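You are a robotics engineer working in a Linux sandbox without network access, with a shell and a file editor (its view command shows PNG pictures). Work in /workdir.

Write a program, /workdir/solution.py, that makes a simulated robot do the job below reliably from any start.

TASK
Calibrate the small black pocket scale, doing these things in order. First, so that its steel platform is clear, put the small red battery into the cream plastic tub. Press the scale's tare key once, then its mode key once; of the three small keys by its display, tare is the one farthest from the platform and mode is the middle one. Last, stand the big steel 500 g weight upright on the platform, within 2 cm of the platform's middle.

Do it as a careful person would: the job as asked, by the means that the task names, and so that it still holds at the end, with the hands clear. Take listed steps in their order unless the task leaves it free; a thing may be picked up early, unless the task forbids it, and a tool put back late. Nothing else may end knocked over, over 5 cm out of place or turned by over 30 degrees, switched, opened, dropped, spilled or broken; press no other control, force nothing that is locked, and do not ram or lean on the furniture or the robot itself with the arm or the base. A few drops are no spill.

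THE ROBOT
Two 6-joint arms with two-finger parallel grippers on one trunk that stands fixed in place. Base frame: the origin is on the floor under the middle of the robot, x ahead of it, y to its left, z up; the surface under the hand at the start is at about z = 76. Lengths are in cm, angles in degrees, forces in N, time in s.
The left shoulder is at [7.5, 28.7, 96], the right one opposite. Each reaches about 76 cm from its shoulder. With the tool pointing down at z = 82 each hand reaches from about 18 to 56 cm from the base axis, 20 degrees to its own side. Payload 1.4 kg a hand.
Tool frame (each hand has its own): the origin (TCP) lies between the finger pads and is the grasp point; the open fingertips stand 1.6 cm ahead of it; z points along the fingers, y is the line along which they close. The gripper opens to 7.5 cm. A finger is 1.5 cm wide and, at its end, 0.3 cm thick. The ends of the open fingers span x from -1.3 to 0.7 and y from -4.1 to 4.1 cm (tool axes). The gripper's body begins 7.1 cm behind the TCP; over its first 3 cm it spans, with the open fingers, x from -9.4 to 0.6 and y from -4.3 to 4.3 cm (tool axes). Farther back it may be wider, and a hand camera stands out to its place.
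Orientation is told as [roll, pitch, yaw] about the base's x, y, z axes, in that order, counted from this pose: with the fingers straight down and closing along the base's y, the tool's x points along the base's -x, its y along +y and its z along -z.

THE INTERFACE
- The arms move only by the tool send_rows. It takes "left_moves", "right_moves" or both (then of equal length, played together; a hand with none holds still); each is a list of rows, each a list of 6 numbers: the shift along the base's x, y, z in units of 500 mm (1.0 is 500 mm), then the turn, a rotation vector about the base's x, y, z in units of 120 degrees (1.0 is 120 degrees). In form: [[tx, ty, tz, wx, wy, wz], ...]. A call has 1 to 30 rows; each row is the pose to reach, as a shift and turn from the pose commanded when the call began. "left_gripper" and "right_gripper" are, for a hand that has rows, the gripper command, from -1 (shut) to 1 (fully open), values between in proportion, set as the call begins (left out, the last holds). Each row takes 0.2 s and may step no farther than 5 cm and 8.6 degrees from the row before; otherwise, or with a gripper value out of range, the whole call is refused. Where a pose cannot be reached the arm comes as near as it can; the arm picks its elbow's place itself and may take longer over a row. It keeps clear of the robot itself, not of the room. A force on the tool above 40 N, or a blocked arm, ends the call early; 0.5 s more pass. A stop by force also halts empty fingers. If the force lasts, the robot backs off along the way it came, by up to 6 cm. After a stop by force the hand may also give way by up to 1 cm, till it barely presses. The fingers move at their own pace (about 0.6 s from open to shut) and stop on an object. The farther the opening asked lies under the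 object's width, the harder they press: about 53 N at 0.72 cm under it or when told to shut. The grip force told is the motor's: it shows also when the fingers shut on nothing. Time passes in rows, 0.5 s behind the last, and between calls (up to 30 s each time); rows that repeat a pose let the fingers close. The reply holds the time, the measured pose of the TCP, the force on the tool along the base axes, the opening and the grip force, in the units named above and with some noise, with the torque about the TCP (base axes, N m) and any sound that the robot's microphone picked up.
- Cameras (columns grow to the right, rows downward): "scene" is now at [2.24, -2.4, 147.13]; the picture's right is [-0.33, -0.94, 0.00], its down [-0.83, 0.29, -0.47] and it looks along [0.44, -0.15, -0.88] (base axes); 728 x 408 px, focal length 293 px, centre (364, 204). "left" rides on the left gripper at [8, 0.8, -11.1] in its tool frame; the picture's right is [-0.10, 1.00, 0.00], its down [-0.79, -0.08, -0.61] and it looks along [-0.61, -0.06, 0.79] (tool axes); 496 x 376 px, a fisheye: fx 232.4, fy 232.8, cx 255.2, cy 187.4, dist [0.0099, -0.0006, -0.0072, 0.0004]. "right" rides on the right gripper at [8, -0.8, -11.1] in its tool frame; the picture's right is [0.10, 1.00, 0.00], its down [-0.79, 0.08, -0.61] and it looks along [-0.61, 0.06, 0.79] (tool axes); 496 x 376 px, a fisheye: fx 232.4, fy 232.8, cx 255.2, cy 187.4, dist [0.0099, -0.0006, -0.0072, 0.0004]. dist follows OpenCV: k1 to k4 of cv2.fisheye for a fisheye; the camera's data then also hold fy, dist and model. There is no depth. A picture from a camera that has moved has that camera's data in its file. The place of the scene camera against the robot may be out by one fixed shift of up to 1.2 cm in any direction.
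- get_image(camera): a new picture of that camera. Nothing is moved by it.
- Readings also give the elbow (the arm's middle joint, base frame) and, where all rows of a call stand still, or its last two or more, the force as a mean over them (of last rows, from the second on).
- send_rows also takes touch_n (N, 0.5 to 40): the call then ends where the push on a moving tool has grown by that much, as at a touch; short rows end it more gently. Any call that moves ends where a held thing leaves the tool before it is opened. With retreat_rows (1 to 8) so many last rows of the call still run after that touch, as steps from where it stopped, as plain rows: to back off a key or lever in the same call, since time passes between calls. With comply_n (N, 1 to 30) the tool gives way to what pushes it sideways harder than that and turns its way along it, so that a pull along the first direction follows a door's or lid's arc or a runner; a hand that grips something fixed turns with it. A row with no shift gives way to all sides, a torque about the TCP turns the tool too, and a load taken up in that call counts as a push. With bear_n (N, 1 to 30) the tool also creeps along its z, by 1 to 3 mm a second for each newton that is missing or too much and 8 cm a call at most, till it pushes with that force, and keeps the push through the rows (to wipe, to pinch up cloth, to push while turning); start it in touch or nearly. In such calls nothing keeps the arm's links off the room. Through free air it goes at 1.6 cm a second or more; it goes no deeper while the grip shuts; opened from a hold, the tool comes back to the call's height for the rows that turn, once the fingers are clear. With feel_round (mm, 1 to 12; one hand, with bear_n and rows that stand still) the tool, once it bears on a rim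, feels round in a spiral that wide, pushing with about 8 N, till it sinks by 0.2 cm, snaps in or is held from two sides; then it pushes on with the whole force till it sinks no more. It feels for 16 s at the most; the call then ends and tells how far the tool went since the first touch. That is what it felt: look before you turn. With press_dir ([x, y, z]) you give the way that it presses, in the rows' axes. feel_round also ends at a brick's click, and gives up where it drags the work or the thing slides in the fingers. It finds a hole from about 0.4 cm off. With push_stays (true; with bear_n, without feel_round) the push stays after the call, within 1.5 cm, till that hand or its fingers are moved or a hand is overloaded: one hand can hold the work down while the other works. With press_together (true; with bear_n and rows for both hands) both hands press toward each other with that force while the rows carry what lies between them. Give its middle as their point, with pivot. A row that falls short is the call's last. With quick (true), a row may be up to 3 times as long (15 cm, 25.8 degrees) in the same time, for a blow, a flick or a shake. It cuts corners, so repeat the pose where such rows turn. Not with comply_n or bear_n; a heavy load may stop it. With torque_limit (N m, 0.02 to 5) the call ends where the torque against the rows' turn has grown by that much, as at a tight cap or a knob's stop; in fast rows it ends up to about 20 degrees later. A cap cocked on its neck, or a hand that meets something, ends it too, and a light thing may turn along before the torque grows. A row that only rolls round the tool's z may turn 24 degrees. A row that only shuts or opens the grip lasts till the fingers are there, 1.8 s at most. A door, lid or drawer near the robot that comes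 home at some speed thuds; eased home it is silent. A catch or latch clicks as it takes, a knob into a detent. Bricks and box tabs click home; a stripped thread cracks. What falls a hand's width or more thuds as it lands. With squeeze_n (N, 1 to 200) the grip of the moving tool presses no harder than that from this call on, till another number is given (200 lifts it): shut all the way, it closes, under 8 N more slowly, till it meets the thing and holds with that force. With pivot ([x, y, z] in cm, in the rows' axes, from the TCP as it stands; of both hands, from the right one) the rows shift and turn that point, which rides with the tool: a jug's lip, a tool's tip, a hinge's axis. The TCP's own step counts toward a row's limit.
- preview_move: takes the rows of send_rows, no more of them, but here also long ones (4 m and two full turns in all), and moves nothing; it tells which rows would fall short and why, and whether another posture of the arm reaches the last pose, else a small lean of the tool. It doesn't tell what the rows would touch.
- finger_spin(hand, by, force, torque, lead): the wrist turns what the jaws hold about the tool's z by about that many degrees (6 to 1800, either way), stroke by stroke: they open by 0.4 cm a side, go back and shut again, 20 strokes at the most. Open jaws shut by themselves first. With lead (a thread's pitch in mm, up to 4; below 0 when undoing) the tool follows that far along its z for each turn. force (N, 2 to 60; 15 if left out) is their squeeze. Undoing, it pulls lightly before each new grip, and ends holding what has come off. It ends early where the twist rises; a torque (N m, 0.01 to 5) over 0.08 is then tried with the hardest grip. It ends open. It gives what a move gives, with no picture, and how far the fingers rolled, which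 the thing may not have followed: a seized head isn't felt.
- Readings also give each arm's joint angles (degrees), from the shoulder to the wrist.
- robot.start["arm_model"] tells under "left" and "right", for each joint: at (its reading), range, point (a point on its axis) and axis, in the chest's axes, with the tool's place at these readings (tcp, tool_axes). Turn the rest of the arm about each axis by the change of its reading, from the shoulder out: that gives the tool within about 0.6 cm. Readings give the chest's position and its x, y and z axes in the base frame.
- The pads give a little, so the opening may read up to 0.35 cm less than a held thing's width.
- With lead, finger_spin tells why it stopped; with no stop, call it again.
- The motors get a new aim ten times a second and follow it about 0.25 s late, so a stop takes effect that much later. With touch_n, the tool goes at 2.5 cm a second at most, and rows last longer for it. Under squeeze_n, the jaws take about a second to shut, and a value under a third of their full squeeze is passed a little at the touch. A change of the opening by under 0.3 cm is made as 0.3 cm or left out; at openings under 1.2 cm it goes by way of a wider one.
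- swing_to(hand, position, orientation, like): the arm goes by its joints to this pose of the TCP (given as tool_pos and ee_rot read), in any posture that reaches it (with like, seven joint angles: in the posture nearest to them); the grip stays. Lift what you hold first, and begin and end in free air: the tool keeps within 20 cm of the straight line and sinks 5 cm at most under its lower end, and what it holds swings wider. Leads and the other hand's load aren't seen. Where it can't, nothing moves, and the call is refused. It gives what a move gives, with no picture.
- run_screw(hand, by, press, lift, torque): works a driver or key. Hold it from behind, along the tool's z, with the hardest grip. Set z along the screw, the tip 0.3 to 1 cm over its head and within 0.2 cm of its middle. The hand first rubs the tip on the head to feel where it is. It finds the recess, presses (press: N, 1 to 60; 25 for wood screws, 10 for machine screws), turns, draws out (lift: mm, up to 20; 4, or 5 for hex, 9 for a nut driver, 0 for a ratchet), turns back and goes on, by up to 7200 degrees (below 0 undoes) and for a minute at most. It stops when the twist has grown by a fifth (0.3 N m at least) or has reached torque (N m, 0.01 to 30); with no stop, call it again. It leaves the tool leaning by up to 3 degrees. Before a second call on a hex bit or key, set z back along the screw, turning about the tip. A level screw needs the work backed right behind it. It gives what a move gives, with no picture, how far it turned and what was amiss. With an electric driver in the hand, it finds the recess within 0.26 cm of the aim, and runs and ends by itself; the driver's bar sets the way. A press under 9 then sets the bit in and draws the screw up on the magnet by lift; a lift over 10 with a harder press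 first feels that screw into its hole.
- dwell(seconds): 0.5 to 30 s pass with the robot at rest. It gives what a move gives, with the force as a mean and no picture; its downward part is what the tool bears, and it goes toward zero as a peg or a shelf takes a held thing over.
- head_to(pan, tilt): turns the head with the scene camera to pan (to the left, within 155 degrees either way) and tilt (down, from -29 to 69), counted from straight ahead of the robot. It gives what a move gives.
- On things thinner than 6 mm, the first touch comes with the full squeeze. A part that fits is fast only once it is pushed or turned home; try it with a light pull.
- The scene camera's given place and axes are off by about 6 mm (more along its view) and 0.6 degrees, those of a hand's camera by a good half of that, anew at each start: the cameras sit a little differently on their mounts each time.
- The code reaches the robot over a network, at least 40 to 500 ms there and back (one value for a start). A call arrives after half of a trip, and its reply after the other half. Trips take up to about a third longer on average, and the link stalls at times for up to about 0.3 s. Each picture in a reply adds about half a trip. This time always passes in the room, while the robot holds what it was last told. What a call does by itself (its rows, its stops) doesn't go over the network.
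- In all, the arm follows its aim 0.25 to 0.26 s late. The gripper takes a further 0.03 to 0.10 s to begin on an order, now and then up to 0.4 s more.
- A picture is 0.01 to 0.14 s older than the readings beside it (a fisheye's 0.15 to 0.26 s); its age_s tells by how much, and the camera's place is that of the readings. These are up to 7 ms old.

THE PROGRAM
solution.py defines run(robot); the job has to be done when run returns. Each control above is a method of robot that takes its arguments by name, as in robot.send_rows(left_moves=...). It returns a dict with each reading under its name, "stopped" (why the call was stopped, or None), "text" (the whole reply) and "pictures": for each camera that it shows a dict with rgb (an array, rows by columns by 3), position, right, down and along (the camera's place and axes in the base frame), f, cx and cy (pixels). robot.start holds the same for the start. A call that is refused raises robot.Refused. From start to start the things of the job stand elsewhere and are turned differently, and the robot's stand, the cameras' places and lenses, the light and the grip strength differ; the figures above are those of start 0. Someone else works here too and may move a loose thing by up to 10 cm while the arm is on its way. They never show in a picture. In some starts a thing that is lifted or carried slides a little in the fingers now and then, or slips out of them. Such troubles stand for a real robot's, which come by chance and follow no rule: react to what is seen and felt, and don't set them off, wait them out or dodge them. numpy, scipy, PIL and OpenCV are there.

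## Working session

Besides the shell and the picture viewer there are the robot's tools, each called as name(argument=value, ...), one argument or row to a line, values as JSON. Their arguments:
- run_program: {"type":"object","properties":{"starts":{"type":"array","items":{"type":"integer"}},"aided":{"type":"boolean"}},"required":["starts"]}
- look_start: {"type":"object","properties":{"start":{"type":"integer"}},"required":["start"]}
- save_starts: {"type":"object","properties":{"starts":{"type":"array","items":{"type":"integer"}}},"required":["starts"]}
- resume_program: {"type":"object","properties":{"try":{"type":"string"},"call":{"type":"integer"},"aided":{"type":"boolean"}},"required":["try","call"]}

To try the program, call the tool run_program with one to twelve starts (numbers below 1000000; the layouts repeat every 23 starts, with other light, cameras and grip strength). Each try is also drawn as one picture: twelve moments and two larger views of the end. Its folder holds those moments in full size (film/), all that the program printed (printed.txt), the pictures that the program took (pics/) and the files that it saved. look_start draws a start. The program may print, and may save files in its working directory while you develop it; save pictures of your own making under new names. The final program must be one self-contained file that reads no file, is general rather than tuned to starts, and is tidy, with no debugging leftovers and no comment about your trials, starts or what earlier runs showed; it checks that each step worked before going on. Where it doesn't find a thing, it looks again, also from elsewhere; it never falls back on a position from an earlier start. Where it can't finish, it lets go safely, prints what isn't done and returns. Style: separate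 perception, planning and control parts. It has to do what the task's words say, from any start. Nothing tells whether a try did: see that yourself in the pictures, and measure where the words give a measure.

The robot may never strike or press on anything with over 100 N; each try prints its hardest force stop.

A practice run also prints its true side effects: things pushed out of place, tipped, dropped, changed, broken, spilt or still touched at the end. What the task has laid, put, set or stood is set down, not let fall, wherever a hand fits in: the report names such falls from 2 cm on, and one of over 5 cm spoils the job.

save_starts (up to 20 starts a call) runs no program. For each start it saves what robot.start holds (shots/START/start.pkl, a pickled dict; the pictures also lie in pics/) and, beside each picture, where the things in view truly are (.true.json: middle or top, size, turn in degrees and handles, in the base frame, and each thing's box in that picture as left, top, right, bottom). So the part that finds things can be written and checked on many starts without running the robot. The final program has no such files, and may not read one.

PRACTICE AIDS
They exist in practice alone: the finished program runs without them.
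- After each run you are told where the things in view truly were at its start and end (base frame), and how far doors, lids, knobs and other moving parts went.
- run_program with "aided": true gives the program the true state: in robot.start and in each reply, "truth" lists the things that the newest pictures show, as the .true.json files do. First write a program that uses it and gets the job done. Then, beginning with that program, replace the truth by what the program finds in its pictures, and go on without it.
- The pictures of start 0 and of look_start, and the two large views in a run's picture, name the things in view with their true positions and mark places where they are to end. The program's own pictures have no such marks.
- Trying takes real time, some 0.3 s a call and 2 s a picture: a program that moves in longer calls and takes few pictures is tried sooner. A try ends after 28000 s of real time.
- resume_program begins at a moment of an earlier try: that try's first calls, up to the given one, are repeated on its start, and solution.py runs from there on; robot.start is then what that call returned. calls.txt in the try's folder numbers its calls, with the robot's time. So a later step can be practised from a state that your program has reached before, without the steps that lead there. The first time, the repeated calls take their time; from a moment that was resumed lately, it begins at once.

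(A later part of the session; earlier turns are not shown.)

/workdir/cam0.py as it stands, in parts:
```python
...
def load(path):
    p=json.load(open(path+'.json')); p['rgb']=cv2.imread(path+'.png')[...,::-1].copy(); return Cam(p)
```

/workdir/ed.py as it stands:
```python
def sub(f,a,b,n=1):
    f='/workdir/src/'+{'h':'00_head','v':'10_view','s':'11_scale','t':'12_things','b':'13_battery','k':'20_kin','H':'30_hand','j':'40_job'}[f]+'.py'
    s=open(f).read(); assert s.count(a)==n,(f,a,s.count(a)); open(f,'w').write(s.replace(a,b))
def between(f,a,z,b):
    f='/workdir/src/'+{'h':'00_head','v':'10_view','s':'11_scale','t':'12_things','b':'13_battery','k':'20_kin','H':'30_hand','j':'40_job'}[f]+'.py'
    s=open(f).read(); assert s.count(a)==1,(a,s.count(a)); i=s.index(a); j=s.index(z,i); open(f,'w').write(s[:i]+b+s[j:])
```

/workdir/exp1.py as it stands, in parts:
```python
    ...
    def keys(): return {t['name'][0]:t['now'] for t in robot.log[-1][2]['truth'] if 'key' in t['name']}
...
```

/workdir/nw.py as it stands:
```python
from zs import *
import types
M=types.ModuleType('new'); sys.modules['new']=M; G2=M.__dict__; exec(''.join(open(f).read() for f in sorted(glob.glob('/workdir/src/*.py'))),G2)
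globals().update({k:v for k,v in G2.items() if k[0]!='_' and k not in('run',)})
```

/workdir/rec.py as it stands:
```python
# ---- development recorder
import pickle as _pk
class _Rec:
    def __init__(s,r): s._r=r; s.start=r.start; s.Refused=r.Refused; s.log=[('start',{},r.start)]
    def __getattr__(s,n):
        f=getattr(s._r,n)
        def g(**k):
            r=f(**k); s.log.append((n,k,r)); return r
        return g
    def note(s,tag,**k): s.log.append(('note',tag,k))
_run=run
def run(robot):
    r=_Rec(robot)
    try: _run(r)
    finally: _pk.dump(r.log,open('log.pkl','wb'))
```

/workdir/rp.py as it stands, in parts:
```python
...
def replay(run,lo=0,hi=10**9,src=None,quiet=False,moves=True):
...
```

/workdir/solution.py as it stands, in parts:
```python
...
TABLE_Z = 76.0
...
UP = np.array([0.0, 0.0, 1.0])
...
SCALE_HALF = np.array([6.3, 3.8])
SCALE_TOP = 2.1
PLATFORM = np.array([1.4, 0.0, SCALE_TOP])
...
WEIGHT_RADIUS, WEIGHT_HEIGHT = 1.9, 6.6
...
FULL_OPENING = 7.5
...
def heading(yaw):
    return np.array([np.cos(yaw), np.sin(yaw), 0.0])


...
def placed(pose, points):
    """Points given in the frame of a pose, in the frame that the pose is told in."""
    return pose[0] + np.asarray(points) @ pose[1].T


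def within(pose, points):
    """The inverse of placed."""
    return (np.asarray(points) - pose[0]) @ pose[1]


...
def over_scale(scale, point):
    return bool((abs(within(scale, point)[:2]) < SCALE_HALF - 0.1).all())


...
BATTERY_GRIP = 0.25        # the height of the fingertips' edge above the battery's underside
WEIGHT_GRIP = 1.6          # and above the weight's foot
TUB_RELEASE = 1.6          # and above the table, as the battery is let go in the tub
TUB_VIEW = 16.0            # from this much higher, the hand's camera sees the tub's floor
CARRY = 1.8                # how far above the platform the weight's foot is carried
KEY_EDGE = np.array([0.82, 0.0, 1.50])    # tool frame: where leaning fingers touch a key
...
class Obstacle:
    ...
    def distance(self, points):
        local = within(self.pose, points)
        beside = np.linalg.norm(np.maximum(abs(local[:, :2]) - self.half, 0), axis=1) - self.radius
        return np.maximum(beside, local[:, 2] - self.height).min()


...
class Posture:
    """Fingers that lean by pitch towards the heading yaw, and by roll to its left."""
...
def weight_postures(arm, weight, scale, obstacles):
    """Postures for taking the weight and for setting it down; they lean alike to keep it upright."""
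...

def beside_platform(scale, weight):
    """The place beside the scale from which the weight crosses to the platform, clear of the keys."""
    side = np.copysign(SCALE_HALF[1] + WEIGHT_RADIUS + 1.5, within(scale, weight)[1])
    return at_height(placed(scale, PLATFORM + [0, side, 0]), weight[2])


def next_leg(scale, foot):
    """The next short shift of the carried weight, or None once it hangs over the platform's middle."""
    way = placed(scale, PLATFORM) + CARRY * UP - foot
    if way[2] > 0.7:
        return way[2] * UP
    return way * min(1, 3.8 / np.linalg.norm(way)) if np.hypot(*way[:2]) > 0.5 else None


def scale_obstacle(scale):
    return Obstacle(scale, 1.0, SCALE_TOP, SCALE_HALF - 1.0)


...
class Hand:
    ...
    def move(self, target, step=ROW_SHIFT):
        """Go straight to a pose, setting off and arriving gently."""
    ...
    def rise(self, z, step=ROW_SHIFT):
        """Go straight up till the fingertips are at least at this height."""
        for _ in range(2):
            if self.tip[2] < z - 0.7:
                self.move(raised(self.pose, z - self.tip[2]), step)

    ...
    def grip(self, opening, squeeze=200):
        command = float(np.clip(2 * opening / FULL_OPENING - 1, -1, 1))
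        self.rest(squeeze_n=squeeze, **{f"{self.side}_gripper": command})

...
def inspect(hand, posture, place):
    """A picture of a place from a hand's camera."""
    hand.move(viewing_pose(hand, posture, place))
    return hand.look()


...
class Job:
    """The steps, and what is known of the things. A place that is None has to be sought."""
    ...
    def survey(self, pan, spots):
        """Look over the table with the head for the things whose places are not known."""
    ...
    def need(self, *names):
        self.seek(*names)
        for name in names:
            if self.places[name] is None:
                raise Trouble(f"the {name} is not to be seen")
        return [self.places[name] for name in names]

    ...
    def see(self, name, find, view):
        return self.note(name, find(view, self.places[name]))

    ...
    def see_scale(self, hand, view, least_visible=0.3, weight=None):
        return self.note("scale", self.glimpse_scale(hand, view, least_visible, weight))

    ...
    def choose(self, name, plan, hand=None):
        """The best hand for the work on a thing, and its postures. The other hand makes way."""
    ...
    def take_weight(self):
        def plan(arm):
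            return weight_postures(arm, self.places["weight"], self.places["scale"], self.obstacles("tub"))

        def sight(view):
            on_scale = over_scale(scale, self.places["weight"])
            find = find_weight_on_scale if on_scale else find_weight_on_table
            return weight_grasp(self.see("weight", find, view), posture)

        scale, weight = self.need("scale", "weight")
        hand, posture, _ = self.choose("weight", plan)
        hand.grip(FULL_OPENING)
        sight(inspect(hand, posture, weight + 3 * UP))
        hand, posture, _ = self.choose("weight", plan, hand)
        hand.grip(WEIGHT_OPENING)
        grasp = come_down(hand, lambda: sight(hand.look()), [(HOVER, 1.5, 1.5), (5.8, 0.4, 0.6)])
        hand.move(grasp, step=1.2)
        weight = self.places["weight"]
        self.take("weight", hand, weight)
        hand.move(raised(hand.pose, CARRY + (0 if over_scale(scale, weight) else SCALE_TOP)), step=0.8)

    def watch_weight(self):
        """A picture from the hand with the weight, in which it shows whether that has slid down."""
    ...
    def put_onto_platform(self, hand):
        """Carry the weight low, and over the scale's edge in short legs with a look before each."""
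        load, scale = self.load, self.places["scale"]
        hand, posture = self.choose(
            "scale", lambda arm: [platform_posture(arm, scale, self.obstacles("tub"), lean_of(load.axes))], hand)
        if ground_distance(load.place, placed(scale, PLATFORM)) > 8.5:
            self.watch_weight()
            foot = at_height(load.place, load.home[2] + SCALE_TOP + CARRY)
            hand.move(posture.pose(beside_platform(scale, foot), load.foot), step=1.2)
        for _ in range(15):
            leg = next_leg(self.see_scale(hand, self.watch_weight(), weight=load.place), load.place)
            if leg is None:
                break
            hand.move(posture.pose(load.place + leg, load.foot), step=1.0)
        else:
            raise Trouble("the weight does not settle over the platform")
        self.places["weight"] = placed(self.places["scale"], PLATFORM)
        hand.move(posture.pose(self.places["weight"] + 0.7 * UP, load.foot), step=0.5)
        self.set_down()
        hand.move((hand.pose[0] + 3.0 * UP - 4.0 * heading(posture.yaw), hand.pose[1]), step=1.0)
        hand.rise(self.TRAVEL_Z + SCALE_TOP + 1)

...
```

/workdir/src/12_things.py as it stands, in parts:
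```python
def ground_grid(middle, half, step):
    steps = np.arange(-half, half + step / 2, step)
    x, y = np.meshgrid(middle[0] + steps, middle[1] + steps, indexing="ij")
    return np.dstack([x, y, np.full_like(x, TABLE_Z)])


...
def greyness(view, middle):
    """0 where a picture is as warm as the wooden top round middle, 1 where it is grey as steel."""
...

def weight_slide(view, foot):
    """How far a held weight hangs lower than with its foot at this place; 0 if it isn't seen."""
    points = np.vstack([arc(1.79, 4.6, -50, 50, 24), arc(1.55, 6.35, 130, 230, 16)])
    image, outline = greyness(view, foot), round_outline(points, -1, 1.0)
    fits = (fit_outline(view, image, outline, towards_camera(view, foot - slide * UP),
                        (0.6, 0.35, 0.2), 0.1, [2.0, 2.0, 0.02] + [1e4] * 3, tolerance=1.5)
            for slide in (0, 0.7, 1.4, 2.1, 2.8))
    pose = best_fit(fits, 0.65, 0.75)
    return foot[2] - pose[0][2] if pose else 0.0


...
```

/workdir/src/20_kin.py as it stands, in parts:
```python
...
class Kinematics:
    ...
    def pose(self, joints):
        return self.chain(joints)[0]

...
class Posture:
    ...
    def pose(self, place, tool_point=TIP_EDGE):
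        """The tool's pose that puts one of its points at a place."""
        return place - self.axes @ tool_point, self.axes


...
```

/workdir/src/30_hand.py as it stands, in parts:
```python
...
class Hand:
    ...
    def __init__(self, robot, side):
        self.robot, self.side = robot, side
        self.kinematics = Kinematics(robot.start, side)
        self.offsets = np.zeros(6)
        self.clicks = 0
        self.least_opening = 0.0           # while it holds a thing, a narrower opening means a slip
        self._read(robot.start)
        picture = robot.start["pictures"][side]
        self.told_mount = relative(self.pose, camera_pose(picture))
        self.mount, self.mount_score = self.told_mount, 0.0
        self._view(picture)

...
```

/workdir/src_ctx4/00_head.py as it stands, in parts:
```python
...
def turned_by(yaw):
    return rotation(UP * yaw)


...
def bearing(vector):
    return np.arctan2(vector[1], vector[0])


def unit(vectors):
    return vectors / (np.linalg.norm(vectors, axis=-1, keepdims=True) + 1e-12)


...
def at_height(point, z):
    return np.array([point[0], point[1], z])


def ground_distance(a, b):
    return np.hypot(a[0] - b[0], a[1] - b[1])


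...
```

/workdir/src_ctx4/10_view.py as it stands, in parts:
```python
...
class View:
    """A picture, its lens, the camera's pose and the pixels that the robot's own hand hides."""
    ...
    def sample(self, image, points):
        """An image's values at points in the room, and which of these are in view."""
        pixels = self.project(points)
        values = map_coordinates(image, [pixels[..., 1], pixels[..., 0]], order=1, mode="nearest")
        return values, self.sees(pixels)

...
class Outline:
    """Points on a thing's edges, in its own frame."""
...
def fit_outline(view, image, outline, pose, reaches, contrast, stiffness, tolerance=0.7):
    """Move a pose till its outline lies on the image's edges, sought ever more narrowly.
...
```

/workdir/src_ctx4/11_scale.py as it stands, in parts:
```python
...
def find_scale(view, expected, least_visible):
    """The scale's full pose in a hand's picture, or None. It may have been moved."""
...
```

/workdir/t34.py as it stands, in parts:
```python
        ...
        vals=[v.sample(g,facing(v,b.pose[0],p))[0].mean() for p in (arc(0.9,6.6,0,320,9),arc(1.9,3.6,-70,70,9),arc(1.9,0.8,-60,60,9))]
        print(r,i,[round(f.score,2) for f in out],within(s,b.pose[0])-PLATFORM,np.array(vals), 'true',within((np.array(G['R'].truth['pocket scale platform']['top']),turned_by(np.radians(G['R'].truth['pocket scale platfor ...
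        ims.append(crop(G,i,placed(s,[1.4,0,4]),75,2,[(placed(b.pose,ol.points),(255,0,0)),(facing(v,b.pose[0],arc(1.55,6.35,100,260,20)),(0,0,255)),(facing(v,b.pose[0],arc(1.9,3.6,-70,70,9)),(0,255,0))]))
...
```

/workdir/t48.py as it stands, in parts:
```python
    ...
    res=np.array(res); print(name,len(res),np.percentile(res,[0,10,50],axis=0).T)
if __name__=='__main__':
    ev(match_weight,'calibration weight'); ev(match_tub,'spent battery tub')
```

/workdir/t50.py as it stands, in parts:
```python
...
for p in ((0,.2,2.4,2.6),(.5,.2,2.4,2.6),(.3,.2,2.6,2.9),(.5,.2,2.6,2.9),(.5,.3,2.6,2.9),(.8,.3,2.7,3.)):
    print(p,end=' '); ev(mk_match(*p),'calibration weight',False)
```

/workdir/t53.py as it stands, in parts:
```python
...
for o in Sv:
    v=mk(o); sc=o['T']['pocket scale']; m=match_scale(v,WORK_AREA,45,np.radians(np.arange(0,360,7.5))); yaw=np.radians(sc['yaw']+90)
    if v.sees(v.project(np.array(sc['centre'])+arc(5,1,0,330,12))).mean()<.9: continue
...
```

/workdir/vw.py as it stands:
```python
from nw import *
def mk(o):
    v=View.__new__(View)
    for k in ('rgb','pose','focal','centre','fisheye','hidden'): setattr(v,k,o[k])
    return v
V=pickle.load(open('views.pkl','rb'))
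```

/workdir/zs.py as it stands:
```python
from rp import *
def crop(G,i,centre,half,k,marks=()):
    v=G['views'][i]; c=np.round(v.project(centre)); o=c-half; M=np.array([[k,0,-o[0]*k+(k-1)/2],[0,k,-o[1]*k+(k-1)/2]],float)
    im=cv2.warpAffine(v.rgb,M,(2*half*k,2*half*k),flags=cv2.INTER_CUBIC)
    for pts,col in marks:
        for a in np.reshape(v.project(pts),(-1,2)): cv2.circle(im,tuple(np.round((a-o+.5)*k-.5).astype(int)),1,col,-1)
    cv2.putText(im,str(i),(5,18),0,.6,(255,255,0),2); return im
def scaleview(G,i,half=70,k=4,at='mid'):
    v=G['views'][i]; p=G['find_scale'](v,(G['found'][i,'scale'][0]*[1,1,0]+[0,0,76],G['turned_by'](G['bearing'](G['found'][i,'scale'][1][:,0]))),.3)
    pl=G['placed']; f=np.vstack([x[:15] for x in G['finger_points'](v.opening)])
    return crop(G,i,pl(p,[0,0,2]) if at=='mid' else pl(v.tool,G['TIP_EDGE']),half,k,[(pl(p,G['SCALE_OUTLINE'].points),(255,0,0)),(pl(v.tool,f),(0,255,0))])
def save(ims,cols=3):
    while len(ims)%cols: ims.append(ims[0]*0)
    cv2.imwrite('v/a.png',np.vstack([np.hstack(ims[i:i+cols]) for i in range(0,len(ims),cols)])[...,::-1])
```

View /workdir/runs/019_start49/film.png

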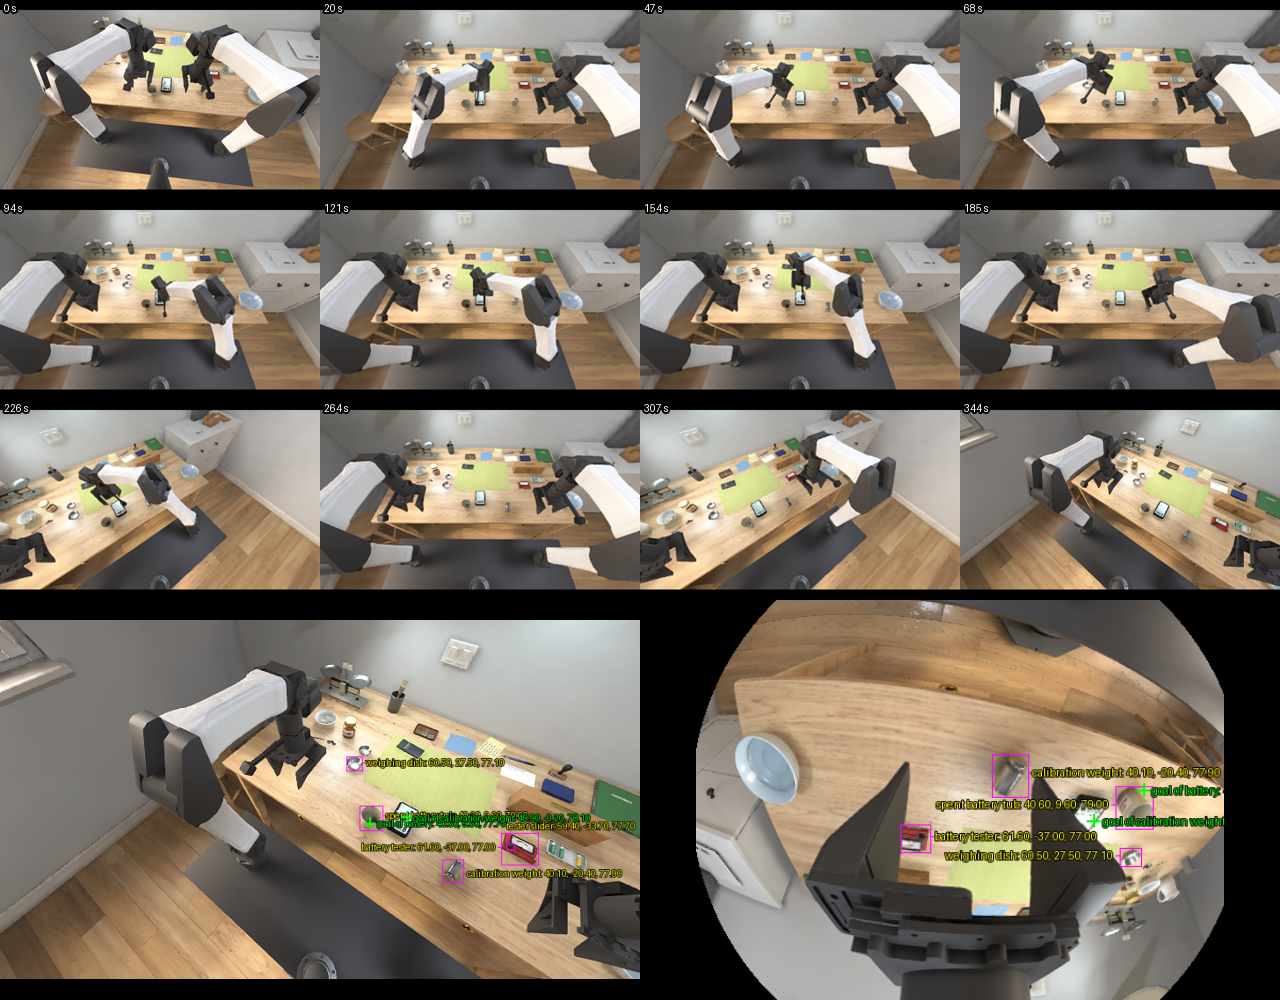

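```bash
cd /workdir; cat > t54.py <<'E'
from nw import *
G=replay('019_start49',quiet=True); L=G['R'].log
w=np.array([39.2,-21.4,77.9]); ims=[]
for i in (91,95,111): ims.append(crop(G,i,w,60,3))
for i in (95,111):
    v=G['views'][i]; v2=copy(v); v2.rgb=np.repeat((greyness(v,w)*255).astype(np.uint8)[...,None],3,2); G['views'][-i]=v2; ims.append(crop(G,-i,w,60,3))
G['views'][100]=View(L[100][2]['pictures']['scene']); ims.append(crop(G,100,w,30,6))
save(ims)
print([t for t in L[95][2]['truth'] if 'calibration' in t['name']])
last=None
for i,(n,k,r) in enumerate(L):
    s=[t['centre'][:2]+[t['yaw']] for t in r.get('truth',[]) if t['name']=='pocket scale platform' or t['name']=='pocket scale']
    if s and s[0]!=last: print(i,s[0]); last=s[0]
E
python t54.py
```

```text
[{'name': 'calibration weight', 'centre': [40.1, -20.4, 77.9], 'size': [3.8, 3.8, 6.6], 'yaw': -100.0, 'tilt': 90, 'foot_top_z': [75.3, 80.5]}]Traceback (most recent call last):
  File "/workdir/t54.py", line 12, in <module>
    s=[t['centre'][:2]+[t['yaw']] for t in r.get('truth',[]) if t['name']=='pocket scale platform' or t['name']=='pocket scale']
       ~^^^^^^^^^^
KeyError: 'centre'
```

View /workdir/v/a.png

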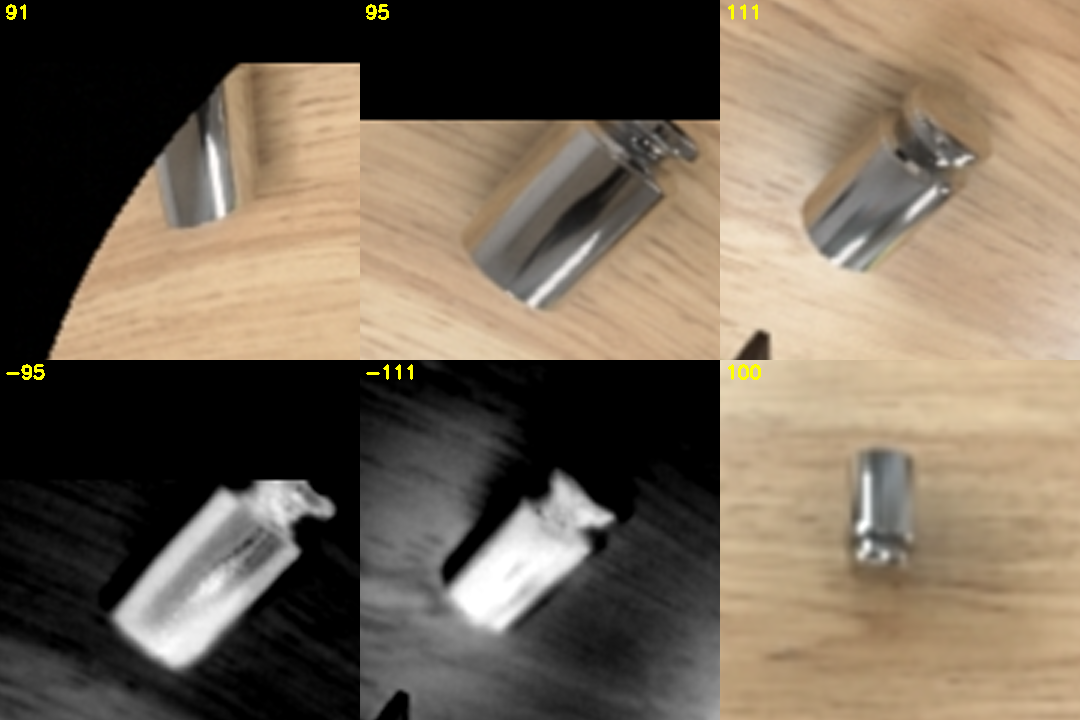

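```bash
cd /workdir; python - <<'E'
import pickle
L=pickle.load(open('/workdir/runs/019_start49/log.pkl','rb')); last=None
for i,(n,k,r) in enumerate(L):
    s=[t['centre'][:2]+[t['yaw']] for t in r.get('truth',[]) if t['name']=='pocket scale']
    if s and s[0]!=last: print(i,s[0]); last=s[0]
E
python rp.py 019_start49 8 24 | cut -c1-120; python rp.py 019_start51 88 135 | grep -v nudge | grep -A8 -B6 Trouble | cut -c1-140
```

```text
0 [48.5, 0.0, -90.0]
20 [48.5, -0.2, -89.0]
8 l move [48.12  2.11 85.39] err [ 0.23 -0.11  0.04]
9   grip 2.6 2.62
10    scale (n1 s0.99 v1.00) [48.37  0.54 75.91] tilt 0.1 edge-tare [4.4  3.66 7.61]
10    battery [48.44  2.28 78.6 ] -17 -1.1
11 l move [47.63  2.63 81.42] err [-0.04  0.11 -0.43]
12    scale (n1 s0.97 v0.90) [48.35  0.48 75.88] tilt 0.1 edge-tare [3.96 4.26 3.55]
12    battery [48.56  2.17 78.6 ] -17 -0.4
13 l move [47.78  2.44 79.93] err [0.01 0.01 0.38]
14    scale (n1 s0.97 v0.84) [48.24  0.41 75.94] tilt 0.1 edge-tare [4.17 4.16 1.95]
14    battery [48.56  1.99 78.6 ] -17 -0.2
15   nudge [-0.03 -0.2  -0.44] 
16    scale (n1 s0.97 v0.84) [48.24  0.28 76.  ] tilt 0.1 edge-tare [4.25 3.95 1.43]
16    battery [48.54  1.96 78.6 ] -17 -0.1
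17 l move [47.53  2.19 78.57] err [-0.2  -0.01 -0.08]
18 l move [47.52  2.16 78.27] err [-0.   -0.03  0.15]
19 l move [47.64  2.08 78.12] err [ 0.11 -0.07  0.31]
20   grip 0.0 0.93
21   bear -0.1 [47.85  2.23 78.17]
22 l move [47.59  2.21 84.48] err [-0.24 -0.03 -0.52]
23 l move [41.18 10.06 86.94] err [-0.17 -0.15 -0.06]
24    tub (n2 s0.85 v1.00) [40.27 10.31 76.  ] rel [ -0.98   0.12 -10.96]
86 >> Trouble: the right arm stopped short: stopped in row 9 (right hand): the held thing left the tool; the commanded p
95 >> Trouble: the weight is not where it was last seen.
111 >> Trouble: the weight is not where it was last seen.
120 >> Trouble: the weight is not where it was last seen.
139 >> Trouble: the weight is not where it was last seen.
155 >> Trouble: the weight is not where it was last seen.
164 >> Trouble: the weight is not where it was last seen.
179 >> Trouble: the weight is not where it was last seen.
180 >> Not done: standing the weight on the platform.
views [7, 10, 12, 14, 16, 24, 26, 28, 33, 37, 39, 41, 43, 44, 46, 48, 52, 54, 56, 58, 59, 61, 63, 71, 76, 78, 80, 85, 91
98 r move [ 32.24 -13.14  83.07] err [0.02 0.01 0.09]
99    weight_on_table (n3 s0.82 v1.00) [ 32.9  -12.93  75.53] rel [ 0.64  0.17 -7.58]
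100 r move [ 32.42 -13.39  77.13] err [-0.02 -0.16 -0.01]
101   grip 0.0 3.8
102   bear -4.9 [ 32.41 -13.29  77.24]
103   !! stopped in row 7 (right hand): the held thing left the tool; the commanded pose is now the measured one None
103 >> Trouble: the right arm stopped short: stopped in row 7 (right hand): the held thing left the tool; the commanded pose is now the meas
105   grip 6.6 6.63
106 r move [ 33.96 -12.62  84.8 ] err [-0.33 -0.08 -0.2 ]
107 r move [ 25.39 -31.94  99.17] err [-0.06  0.06 -0.17]
108 l move [42.74  3.66 88.62] err [0.07 0.03 0.02]
109    scale (n1 s0.97 v0.84) [44.57  3.7  76.1 ] tilt 1.8 edge-tare [ 2.97  1.44 10.48]
109    weight_on_scale (n19 s0.42 v1.00) None rel None
118   grip 7.5 7.49
119 l move [32.83 -9.58 87.87] err [-0.    0.09 -0.13]
```

```bash
cd /workdir; cat > t55.py <<'E'
from nw import *
import os
for run in sorted(os.listdir('runs')):
    if run<'017': continue
    G=replay(run,quiet=True); L=G['R'].log
    T={t['name']:t for t in L[0][2]['truth']}
    if 'pocket scale' not in T: continue
    idx=sorted(i for i,n in G['found'] if n=='weight_on_table')
    sc=[G['found'][k] for k in sorted(G['found']) if k[1]=='scale' and k[0]<idx[0] and G['found'][k] is not None][-1]
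    exp=(at_height(sc[0],76),turned_by(bearing(sc[1][:,0]))); out=[]
    tr=np.array(T['pocket scale']['centre'])-np.array(T['calibration weight']['centre']); 
    for i in (idx[0],idx[2],idx[3]):
        v=G['views'][i]; w=G['found'][i,'weight_on_table']; s=find_scale(v,exp,.3)
        out.append('None' if s is None or w is None else 'd%.0f tilt %.1f z %.1f e %.1f'%(np.linalg.norm(s[0]-v.pose[0]),np.degrees(np.arccos(s[1][2,2])),s[0][2]-76,ground_distance(s[0]-w,tr)))
    print(run,'%.0f'%np.hypot(*tr[:2]),'e0 %.1f |'%ground_distance(exp[0]-G['found'][idx[3],'weight_on_table'],tr),' | '.join(out))
E
python t55.py
```

```text
017_start11 17 e0 0.8 | d37 tilt 1.3 z -0.0 e 1.1 | d34 tilt 1.3 z 0.0 e 1.1 | d32 tilt 1.5 z -0.1 e 1.0
017_start12 24 e0 0.4 | None | None | d31 tilt 3.5 z -0.5 e 0.6
017_start13 11 e0 0.3 | d28 tilt 1.2 z 0.1 e 0.3 | d26 tilt 1.1 z 0.0 e 0.4 | d23 tilt 0.8 z -0.1 e 0.3
017_start15 25 e0 0.6 | d41 tilt 2.6 z 2.1 e 2.3 | d39 tilt 2.9 z 2.0 e 2.6 | None
017_start19 16 e0 0.4 | d32 tilt 1.1 z -0.4 e 0.4 | d30 tilt 0.9 z -0.3 e 0.4 | None
017_start4 20 e0 2.4 | d31 tilt 2.9 z 0.2 e 2.2 | d29 tilt 3.3 z -0.2 e 1.9 | d28 tilt 3.1 z -0.3 e 1.9
018_start14 19 e0 0.5 | d33 tilt 1.1 z -0.3 e 0.9 | d30 tilt 1.3 z -0.3 e 0.9 | d28 tilt 1.2 z -0.5 e 0.8
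018_start16 23 e0 2.1 | d37 tilt 1.4 z 1.1 e 0.4 | d34 tilt 1.4 z 1.1 e 0.3 | None
018_start17 22 e0 0.5 | d34 tilt 1.9 z -0.1 e 1.0 | d33 tilt 1.9 z -0.2 e 1.0 | d32 tilt 3.5 z -0.5 e 1.1
018_start18 21 e0 0.4 | d33 tilt 1.9 z -0.2 e 0.9 | d33 tilt 2.0 z -0.2 e 0.9 | d31 tilt 1.7 z -0.3 e 0.8
018_start19 16 e0 0.5 | d32 tilt 1.1 z -0.3 e 0.4 | d31 tilt 1.0 z -0.3 e 0.4 | None
018_start20 11 e0 5.0 | d29 tilt 2.9 z 0.2 e 0.5 | d26 tilt 1.7 z 0.0 e 0.3 | d24 tilt 1.6 z -0.1 e 0.3
019_start42 16 e0 0.3 | d31 tilt 1.0 z -0.2 e 0.5 | d30 tilt 0.8 z -0.2 e 0.5 | d29 tilt 2.6 z -0.5 e 0.8
019_start44 20 e0 9.6 | d33 tilt 1.4 z -0.1 e 10.0 | d27 tilt 1.1 z 0.0 e 9.9 | d24 tilt 0.9 z -0.1 e 9.8
019_start45 19 e0 0.2 | d35 tilt 1.8 z -0.7 e 0.7 | d33 tilt 1.8 z -0.7 e 0.7 | None
019_start46 16 e0 1.0 | d39 tilt 1.7 z -0.1 e 1.4 | d33 tilt 1.3 z 0.1 e 1.5 | None
019_start47 13 e0 0.3 | d31 tilt 1.3 z -0.3 e 0.5 | d30 tilt 1.6 z -0.3 e 0.5 | d27 tilt 1.6 z -0.3 e 0.4
019_start48 10 e0 0.2 | d32 tilt 1.8 z -0.2 e 0.6 | d29 tilt 1.3 z -0.3 e 0.5 | d27 tilt 1.3 z -0.3 e 0.5
019_start49 26 e0 1.2 | d39 tilt 3.2 z -0.9 e 3.1 | d38 tilt 3.0 z -1.0 e 3.0 | d38 tilt 4.2 z -1.3 e 3.0
019_start51 21 e0 1.7 | d40 tilt 3.8 z -0.6 e 0.3 | None | None
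```

```bash
cd /workdir
python - <<'E'
from ed import *
sub('k','WEIGHT_GRIP = 1.6 ','WEIGHT_GRIP = 1.2 ')
sub('k',"CARRY = 1.8                # how far above the platform the weight's foot is carried","CARRY = 1.7                # how far above the table or the platform the weight is carried")
between('k','def beside_platform','def next_leg','''def beside_platform(scale, weight):
    """The place beside the scale from which the weight crosses to the platform, clear of the keys."""
    side = np.copysign(SCALE_HALF[1] + WEIGHT_RADIUS + 3.0, within(scale, weight)[1])
    return at_height(placed(scale, PLATFORM + [0, side, 0]), weight[2])


def first_lift(scale, weight):
    """How high the weight is lifted: over the scale only if that may be in its way."""
    beside = abs(within(scale, weight)[1]) > SCALE_HALF[1] + WEIGHT_RADIUS + 2.0
    return CARRY if beside or over_scale(scale, weight) else CARRY + SCALE_TOP


''')
sub('k','if way[2] > 0.7:','if way[2] > 0.6:')
sub('j','''        hand, posture, _ = self.choose("weight", plan)
        hand.grip(FULL_OPENING)
''','''        hand, posture, placing = self.choose("weight", plan)
        hand.grip(FULL_OPENING)
        scale = self.see_scale(hand, inspect(hand, placing, placed(scale, PLATFORM + 1.5 * UP)), weight=weight)
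''')
sub('j','CARRY + (0 if over_scale(scale, weight) else SCALE_TOP)','first_lift(scale, weight)')
sub('j','''        if ground_distance(load.place, placed(scale, PLATFORM)) > 8.5:
            self.watch_weight()
            foot = at_height(load.place, load.home[2] + SCALE_TOP + CARRY)
''','''        if ground_distance(load.place, placed(scale, PLATFORM)) > 10:
            self.watch_weight()
            foot = at_height(load.place, load.home[2] + first_lift(scale, load.place))
''')
E
cat > knock.py <<'E'
# ---- dev: knock the weight over and look at it from many sides
def run(robot):
    job = Job(robot); scale, w = job.need("scale", "weight")
    hand, posture, placing = job.choose("weight", lambda arm: weight_postures(arm, w, scale, []))
    scale = job.see_scale(hand, inspect(hand, placing, placed(scale, PLATFORM)))
    w = job.see("weight", find_weight_on_table, inspect(hand, posture, w + 3 * UP))
    rng = np.random.default_rng(int(abs(robot.start["right_tool_pos"][0] * 1000 + robot.start["left_tool_pos"][1] * 100)))
    while True:
        d = heading(rng.uniform(0, 2 * np.pi))
        if min(scale_obstacle(scale).distance(np.array([w + k * d])) for k in (-5, 4, 8, 10)) > 2.5: break
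    hand.grip(0.0)
    hand.move(posture.pose(w - 4.5 * d + 10 * UP)); hand.move(posture.pose(w - 4.5 * d + 5.5 * UP), step=1)
    hand.move(posture.pose(w + 2.6 * d + 5.5 * UP), step=0.6)
    hand.rise(TABLE_Z + 10); hand.grip(FULL_OPENING)
    job.places["weight"] = w + 2 * d
    print("pushed", np.degrees(bearing(d)).round())
    AFTER(job, hand, posture, w + 5 * d)
def AFTER(job, hand, posture, p):
    for turn, pitch, up in ((0, 20, 3), (50, 20, 3), (-50, 20, 3), (0, 38, 3), (40, 38, 0), (-40, 12, 0)):
        try: inspect(hand, Posture(posture.yaw + np.radians(turn), np.radians(pitch), 0, 0), p + up * UP)
        except Trouble as t: print(t)
    job.survey(*job.VIEWPOINTS[0])
E
cat src/*.py knock.py rec.py > solution.py
```

```text
(no output)
```

run_program(
  starts=[14,18,12,1],
  aided=true,
)

```text
start 14: the program ran to its end; ended at 72 s after 30 calls; force stops 0; side effects: weight tipped; picture: runs/020_start14/film.png
truly, at the start (base frame, cm): battery middle [45.1, 2.0, 78.6], turned -177.0 degrees; spent battery tub middle [38.2, 15.3, 79.0], turned 18.0 degrees; calibration weight middle [50.5, -18.8, 79.3], turned 152.0 degrees; pocket scale platform top [49.9, 0.0, 78.1], turned -90.0 degrees; pocket scale middle [48.5, 0.0, 77.1], turned -90.0 degrees; weighing dish middle [60.5, 27.5, 77.1], turned -90.0 degrees; tester slider middle [59.4, -33.7, 77.7], slid to 0.0 (shut 0.0, open 2.0)
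truly, at the end (base frame, cm): battery middle [45.1, 2.0, 78.6], turned -177.0 degrees; spent battery tub middle [38.2, 15.3, 79.0], turned 18.0 degrees; calibration weight middle [45.8, -17.3, 77.9], turned 67.0 degrees; pocket scale platform top [49.9, 0.0, 78.1], turned -90.0 degrees; tester slider middle [59.4, -33.7, 77.7], slid to 0.0 (shut 0.0, open 2.0); weighing dish middle [60.5, 27.5, 77.1], turned -90.0 degrees; battery tester middle [61.6, -37.0, 77.0], turned -90.0 degrees
truly, parts that move: tester slider slides from 0 (shut) to 20 (open) mm: 0 at the start, 0 to 0 on the way, 0 at the end; right work table drawer slides from 0 (shut) to 661 (open) mm: 0 at the start, 0 to 0 on the way, 0 at the end; left work table drawer slides from 0 (shut) to 661 (open) mm: 0 at the start, 0 to 0 on the way, 0 at the end; tare key slides from 0 (shut) to 1 (open) mm: -0 at the start, -0 to -0 on the way, -0 at the end; mode key slides from 0 (shut) to 1 (open) mm: -0 at the start, -0 to -0 on the way, -0 at the end; power key slides from 0 (shut) to 1 (open) mm: -0 at the start, -0 to -0 on the way, -0 at the end; case hook turns from 0 (shut) to 70 (open) degrees: 0 at the start, 0 to 0 on the way, 0 at the end; weight case lid turns from 0 (shut) to 92 (open) degrees: -0 at the start, -0 to -0 on the way, -0 at the end
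pushed 153.0

start 18: the program ran to its end; ended at 68 s after 31 calls; force stops 0; side effects: none; picture: runs/020_start18/film.png
truly, at the start (base frame, cm): battery middle [41.5, 2.7, 78.6], turned -17.0 degrees; spent battery tub middle [37.8, 10.4, 79.0], turned 172.0 degrees; calibration weight middle [45.0, -21.0, 79.3], turned 13.0 degrees; pocket scale platform top [44.9, 0.0, 78.1], turned -90.0 degrees; pocket scale middle [43.5, 0.0, 77.1], turned -90.0 degrees; weighing dish middle [55.5, 27.5, 77.1], turned -90.0 degrees; tester slider middle [54.4, -33.7, 77.7], slid to 0.0 (shut 0.0, open 2.0); battery tester middle [56.6, -37.0, 77.0], turned -90.0 degrees
truly, at the end (base frame, cm): battery middle [41.5, 2.7, 78.6], turned -17.0 degrees; spent battery tub middle [37.8, 10.4, 79.0], turned 172.0 degrees; calibration weight middle [47.1, -23.7, 79.3], turned -4.0 degrees; pocket scale platform top [44.9, 0.0, 78.1], turned -90.0 degrees; tester slider middle [54.4, -33.7, 77.7], slid to 0.0 (shut 0.0, open 2.0); weighing dish middle [55.5, 27.5, 77.1], turned -90.0 degrees; battery tester middle [56.6, -37.0, 77.0], turned -90.0 degrees; pocket scale middle [43.5, 0.0, 77.1], turned -90.0 degrees; wash bowl middle [40.0, -65.5, 78.8], turned -90.0 degrees; teaspoon middle [60.0, 47.0, 76.7], turned -82.0 degrees
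truly, parts that move: tester slider slides from 0 (shut) to 20 (open) mm: 0 at the start, 0 to 0 on the way, 0 at the end; left work table drawer slides from 0 (shut) to 661 (open) mm: 0 at the start, 0 to 0 on the way, 0 at the end; right work table drawer slides from 0 (shut) to 661 (open) mm: 0 at the start, 0 to 0 on the way, 0 at the end; tare key slides from 0 (shut) to 1 (open) mm: -0 at the start, -0 to -0 on the way, -0 at the end; mode key slides from 0 (shut) to 1 (open) mm: -0 at the start, -0 to -0 on the way, -0 at the end; power key slides from 0 (shut) to 1 (open) mm: -0 at the start, -0 to -0 on the way, -0 at the end; case hook turns from 0 (shut) to 70 (open) degrees: 0 at the start, 0 to 0 on the way, 0 at the end; weight case lid turns from 0 (shut) to 92 (open) degrees: -0 at the start, -0 to -0 on the way, -0 at the end
pushed -47.0

start 12: the program ran to its end; ended at 76 s after 29 calls; force stops 0; side effects: none; picture: runs/020_start12/film.png
truly, at the start (base frame, cm): battery middle [43.9, -2.2, 78.5], turned 62.0 degrees; spent battery tub middle [49.6, 16.2, 79.0], turned 20.0 degrees; calibration weight middle [54.0, -28.7, 79.3], turned -79.0 degrees; pocket scale platform top [49.9, -5.0, 78.1], turned -90.0 degrees; pocket scale middle [48.5, -5.0, 77.1], turned -90.0 degrees; tester slider middle [59.4, -38.7, 77.7], slid to 0.0 (shut 0.0, open 2.0); weighing dish middle [60.5, 22.5, 77.1], turned -90.0 degrees
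truly, at the end (base frame, cm): battery middle [43.9, -2.2, 78.5], turned 62.0 degrees; spent battery tub middle [49.6, 16.2, 79.0], turned 20.0 degrees; calibration weight middle [54.3, -31.7, 79.3], turned -78.0 degrees; pocket scale platform top [49.9, -5.0, 78.1], turned -90.0 degrees; tester slider middle [59.4, -38.7, 77.7], slid to 0.0 (shut 0.0, open 2.0); pocket scale middle [48.5, -5.0, 77.1], turned -90.0 degrees; weighing dish middle [60.5, 22.5, 77.1], turned -90.0 degrees; battery tester middle [61.6, -42.0, 77.0], turned -90.0 degrees
truly, parts that move: tester slider slides from 0 (shut) to 20 (open) mm: 0 at the start, 0 to 0 on the way, 0 at the end; right work table drawer slides from 0 (shut) to 661 (open) mm: 0 at the start, 0 to 0 on the way, 0 at the end; left work table drawer slides from 0 (shut) to 661 (open) mm: 0 at the start, 0 to 0 on the way, 0 at the end; tare key slides from 0 (shut) to 1 (open) mm: -0 at the start, -0 to -0 on the way, -0 at the end; mode key slides from 0 (shut) to 1 (open) mm: -0 at the start, -0 to -0 on the way, -0 at the end; power key slides from 0 (shut) to 1 (open) mm: -0 at the start, -0 to -0 on the way, -0 at the end; case hook turns from 0 (shut) to 70 (open) degrees: 0 at the start, 0 to 0 on the way, 0 at the end; weight case lid turns from 0 (shut) to 92 (open) degrees: -0 at the start, -0 to -0 on the way, -0 at the end
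pushed -88.0

start 1: the program ran to its end; ended at 78 s after 31 calls; force stops 0; side effects: weight tipped; picture: runs/020_start1/film.png
truly, at the start (base frame, cm): battery middle [47.7, 2.0, 78.6], turned -158.0 degrees; spent battery tub middle [38.2, 10.9, 79.0], turned -72.0 degrees; calibration weight middle [44.0, -13.4, 79.3], turned -164.0 degrees; pocket scale platform top [44.9, 0.0, 78.1], turned -90.0 degrees; pocket scale middle [43.5, 0.0, 77.1], turned -90.0 degrees; weighing dish middle [55.5, 27.5, 77.1], turned -90.0 degrees; tester slider middle [54.4, -33.7, 77.7], slid to 0.0 (shut 0.0, open 2.0); battery tester middle [56.6, -37.0, 77.0], turned -90.0 degrees; small weighing dish middle [65.0, 27.5, 76.8], turned -90.0 degrees
truly, at the end (base frame, cm): battery middle [47.7, 2.0, 78.6], turned -158.0 degrees; spent battery tub middle [38.2, 10.9, 79.0], turned -72.0 degrees; calibration weight middle [39.8, -16.2, 77.9], turned 124.0 degrees; pocket scale platform top [44.9, 0.0, 78.1], turned -90.0 degrees; tester slider middle [54.4, -33.7, 77.7], slid to 0.0 (shut 0.0, open 2.0); weighing dish middle [55.5, 27.5, 77.1], turned -90.0 degrees; battery tester middle [56.6, -37.0, 77.0], turned -90.0 degrees; wash bowl middle [40.0, -65.5, 78.8], turned -90.0 degrees; pocket scale middle [43.5, 0.0, 77.1], turned -90.0 degrees; teaspoon middle [60.0, 47.0, 76.7], turned -82.0 degrees
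truly, parts that move: tester slider slides from 0 (shut) to 20 (open) mm: 0 at the start, 0 to 0 on the way, 0 at the end; left work table drawer slides from 0 (shut) to 661 (open) mm: 0 at the start, 0 to 0 on the way, 0 at the end; right work table drawer slides from 0 (shut) to 661 (open) mm: 0 at the start, 0 to 0 on the way, 0 at the end; tare key slides from 0 (shut) to 1 (open) mm: -0 at the start, -0 to -0 on the way, -0 at the end; mode key slides from 0 (shut) to 1 (open) mm: -0 at the start, -0 to -0 on the way, -0 at the end; power key slides from 0 (shut) to 1 (open) mm: -0 at the start, -0 to -0 on the way, -0 at the end; case hook turns from 0 (shut) to 70 (open) degrees: 0 at the start, 0 to 0 on the way, 0 at the end; weight case lid turns from 0 (shut) to 92 (open) degrees: -0 at the start, -0 to -0 on the way, -0 at the end
pushed -143.0
```

```bash
cd /workdir; python - <<'E'
from ed import *
sub('t','def weight_slide(','''def band_axes(view, middles, axis):
    """Axes on a fallen weight: along it, across it, and towards the grey band on its wall.

    The wall mirrors the room above half way between its top and its side that faces the camera.
    """
    eye = view.pose[0] - middles
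    normal = unit(UP + unit(eye - (eye @ axis)[..., None] * axis))
    return np.stack([np.broadcast_to(axis, normal.shape), np.cross(normal, axis), normal], -1)


def match_fallen_weight(view, grey, middle):
    """The likeliest pose of a fallen weight, with the middle of its wall, and x towards its knob."""
    places = ground_grid(middle, 14, 0.5).reshape(-1, 3) + WEIGHT_RADIUS * UP
    parts = [(1.0, product((-1.8, -0.6, 0.6, 1.8), (-0.85, 0.0, 0.85), [1.75])),     # wall
             (0.4, product([3.6], (-0.7, 0.0, 0.7), [1.4])),                         # knob
             (-0.8, product((-1.8, 0.0, 1.8, 3.6), (-2.1, 2.1), [1.0])),             # beside
             (-0.4, product((-2.9, 4.9), (-0.8, 0.8), [1.6])),                       # beyond
             (-0.2, product([2.9], (-1.3, 1.3), [1.3]))]                             # neck
    parts = [(share, np.array(list(points))) for share, points in parts]
    matches = []
    for axis in map(heading, np.radians(np.arange(0, 360, 15))):
        axes = band_axes(view, places, axis)
        likeness = 0
        for share, points in parts:
            values, seen = view.sample(grey, places[:, None] + points @ axes.swapaxes(1, 2))
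            likeness += share * np.where(seen, values, 0.5).mean(1)
        best = likeness.argmax()
        matches.append((likeness[best], (places[best], axes[best])))
    return max(matches, key=lambda match: match[0])


def fallen_weight_outline():
    rows = [[s, 1.3 * side, 1.39, 0, -side] for s in np.linspace(-2.0, 1.9, 12) for side in (-1, 1)]
    for end, radius, inwards in ((-2.3, WEIGHT_RADIUS, 1), (4.0, 1.6, -1)):
        rows += [[end, radius * np.sin(a), radius * np.cos(a), inwards, 0] for a in np.linspace(-0.6, 0.6, 7)]
    rows = np.array(rows)
    rising = np.c_[rows[:, 3:], np.zeros(len(rows))]
    return Outline(rows[:, :3], np.cross(rising, UP), rising, np.ones(len(rows)))


def find_fallen_weight(view, expected):
    """The pose of the weight if it lies on its side, as match_fallen_weight tells it, or None."""
    grey = greyness(view, expected)
    likeness, pose = match_fallen_weight(view, grey, expected)
    fit = fit_outline(view, grey, fallen_weight_outline(), pose, (0.6, 0.4, 0.25), 0.1,
                      [0.02, 0.02, 10, 1e4, 1e4, 1], tolerance=1.5)
    return likeness, fit


def weight_slide(''')
E
cat > t56.py <<'E'
from vw import *
import time
class Fk: pass
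def handviews(run):
    G=replay(run,quiet=True); L=G['R'].log
    for i,v in G['views'].items():
        t=[t for t in L[i][2].get('truth',[]) if t['name']=='calibration weight']
        if t and t[0].get('tilt',0)>80: yield i,v,t[0]
if __name__=='__main__':
  ims=[]; F=[]
  for run in ('020_start14','020_start1/','019_start49'):
    for i,v,t in handviews(run):
        if run[:3]=='019' and i not in(95,111): continue
        w=np.array(t['centre'][:2]+[76.]); t0=time.time(); lk,f=find_fallen_weight(v,w+[2,-2,0]); p=f.pose
        F.append(dict(run=run,i=i,t=t,**{k:getattr(v,k) for k in ('rgb','pose','focal','centre','fisheye','hidden')}))
        print(run,i,'%.2f s%.2f v%.2f'%(lk,f.score,f.visible),p[0]+p[1][:,0]-t['centre'],round(np.degrees(bearing(p[1][:,0]))),t['yaw']+90,'%.1fs'%(time.time()-t0))
        ims.append(crop({'views':{i:v}},i,p[0]+p[1][:,0],54,2,[(placed(p,fallen_weight_outline().points),(255,0,0))]))
  save(ims,5); pickle.dump(F,open('fallen.pkl','wb'))
E
python t56.py
```

```text
020_start14 17 0.94 s0.97 v1.00 [-0.19 -0.21 -0.03] 159 157.0 0.7s
020_start14 19 1.05 s0.97 v1.00 [ 0.41 -0.48 -0.05] 159 157.0 0.6s
020_start14 21 1.12 s1.00 v1.00 [-0.21  0.12 -0.02] 159 157.0 0.5s
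020_start14 23 1.05 s1.00 v1.00 [-0.23 -0.31  0.  ] 158 157.0 0.6s
020_start14 25 0.81 s0.79 v1.00 [ 0.24 -0.82 -0.04] -21 157.0 0.7s
020_start14 27 1.08 s0.97 v1.00 [-0.23  0.19 -0.03] 159 157.0 0.5sTraceback (most recent call last):
  File "/workdir/t56.py", line 12, in <module>
    for i,v,t in handviews(run):
                 ~~~~~~~~~^^^^^
  File "/workdir/t56.py", line 5, in handviews
    G=replay(run,quiet=True); L=G['R'].log
  File "/workdir/rp.py", line 19, in replay
    d=sorted(glob.glob(f'/workdir/runs/{run}*'))[0]; log=pickle.load(open(d+'/log.pkl','rb'))
                                                                     ~~~~^^^^^^^^^^^^^^^^^^^
NotADirectoryError: [Errno 20] Not a directory: '/workdir/runs/020_start1/calls.txt/log.pkl'
```

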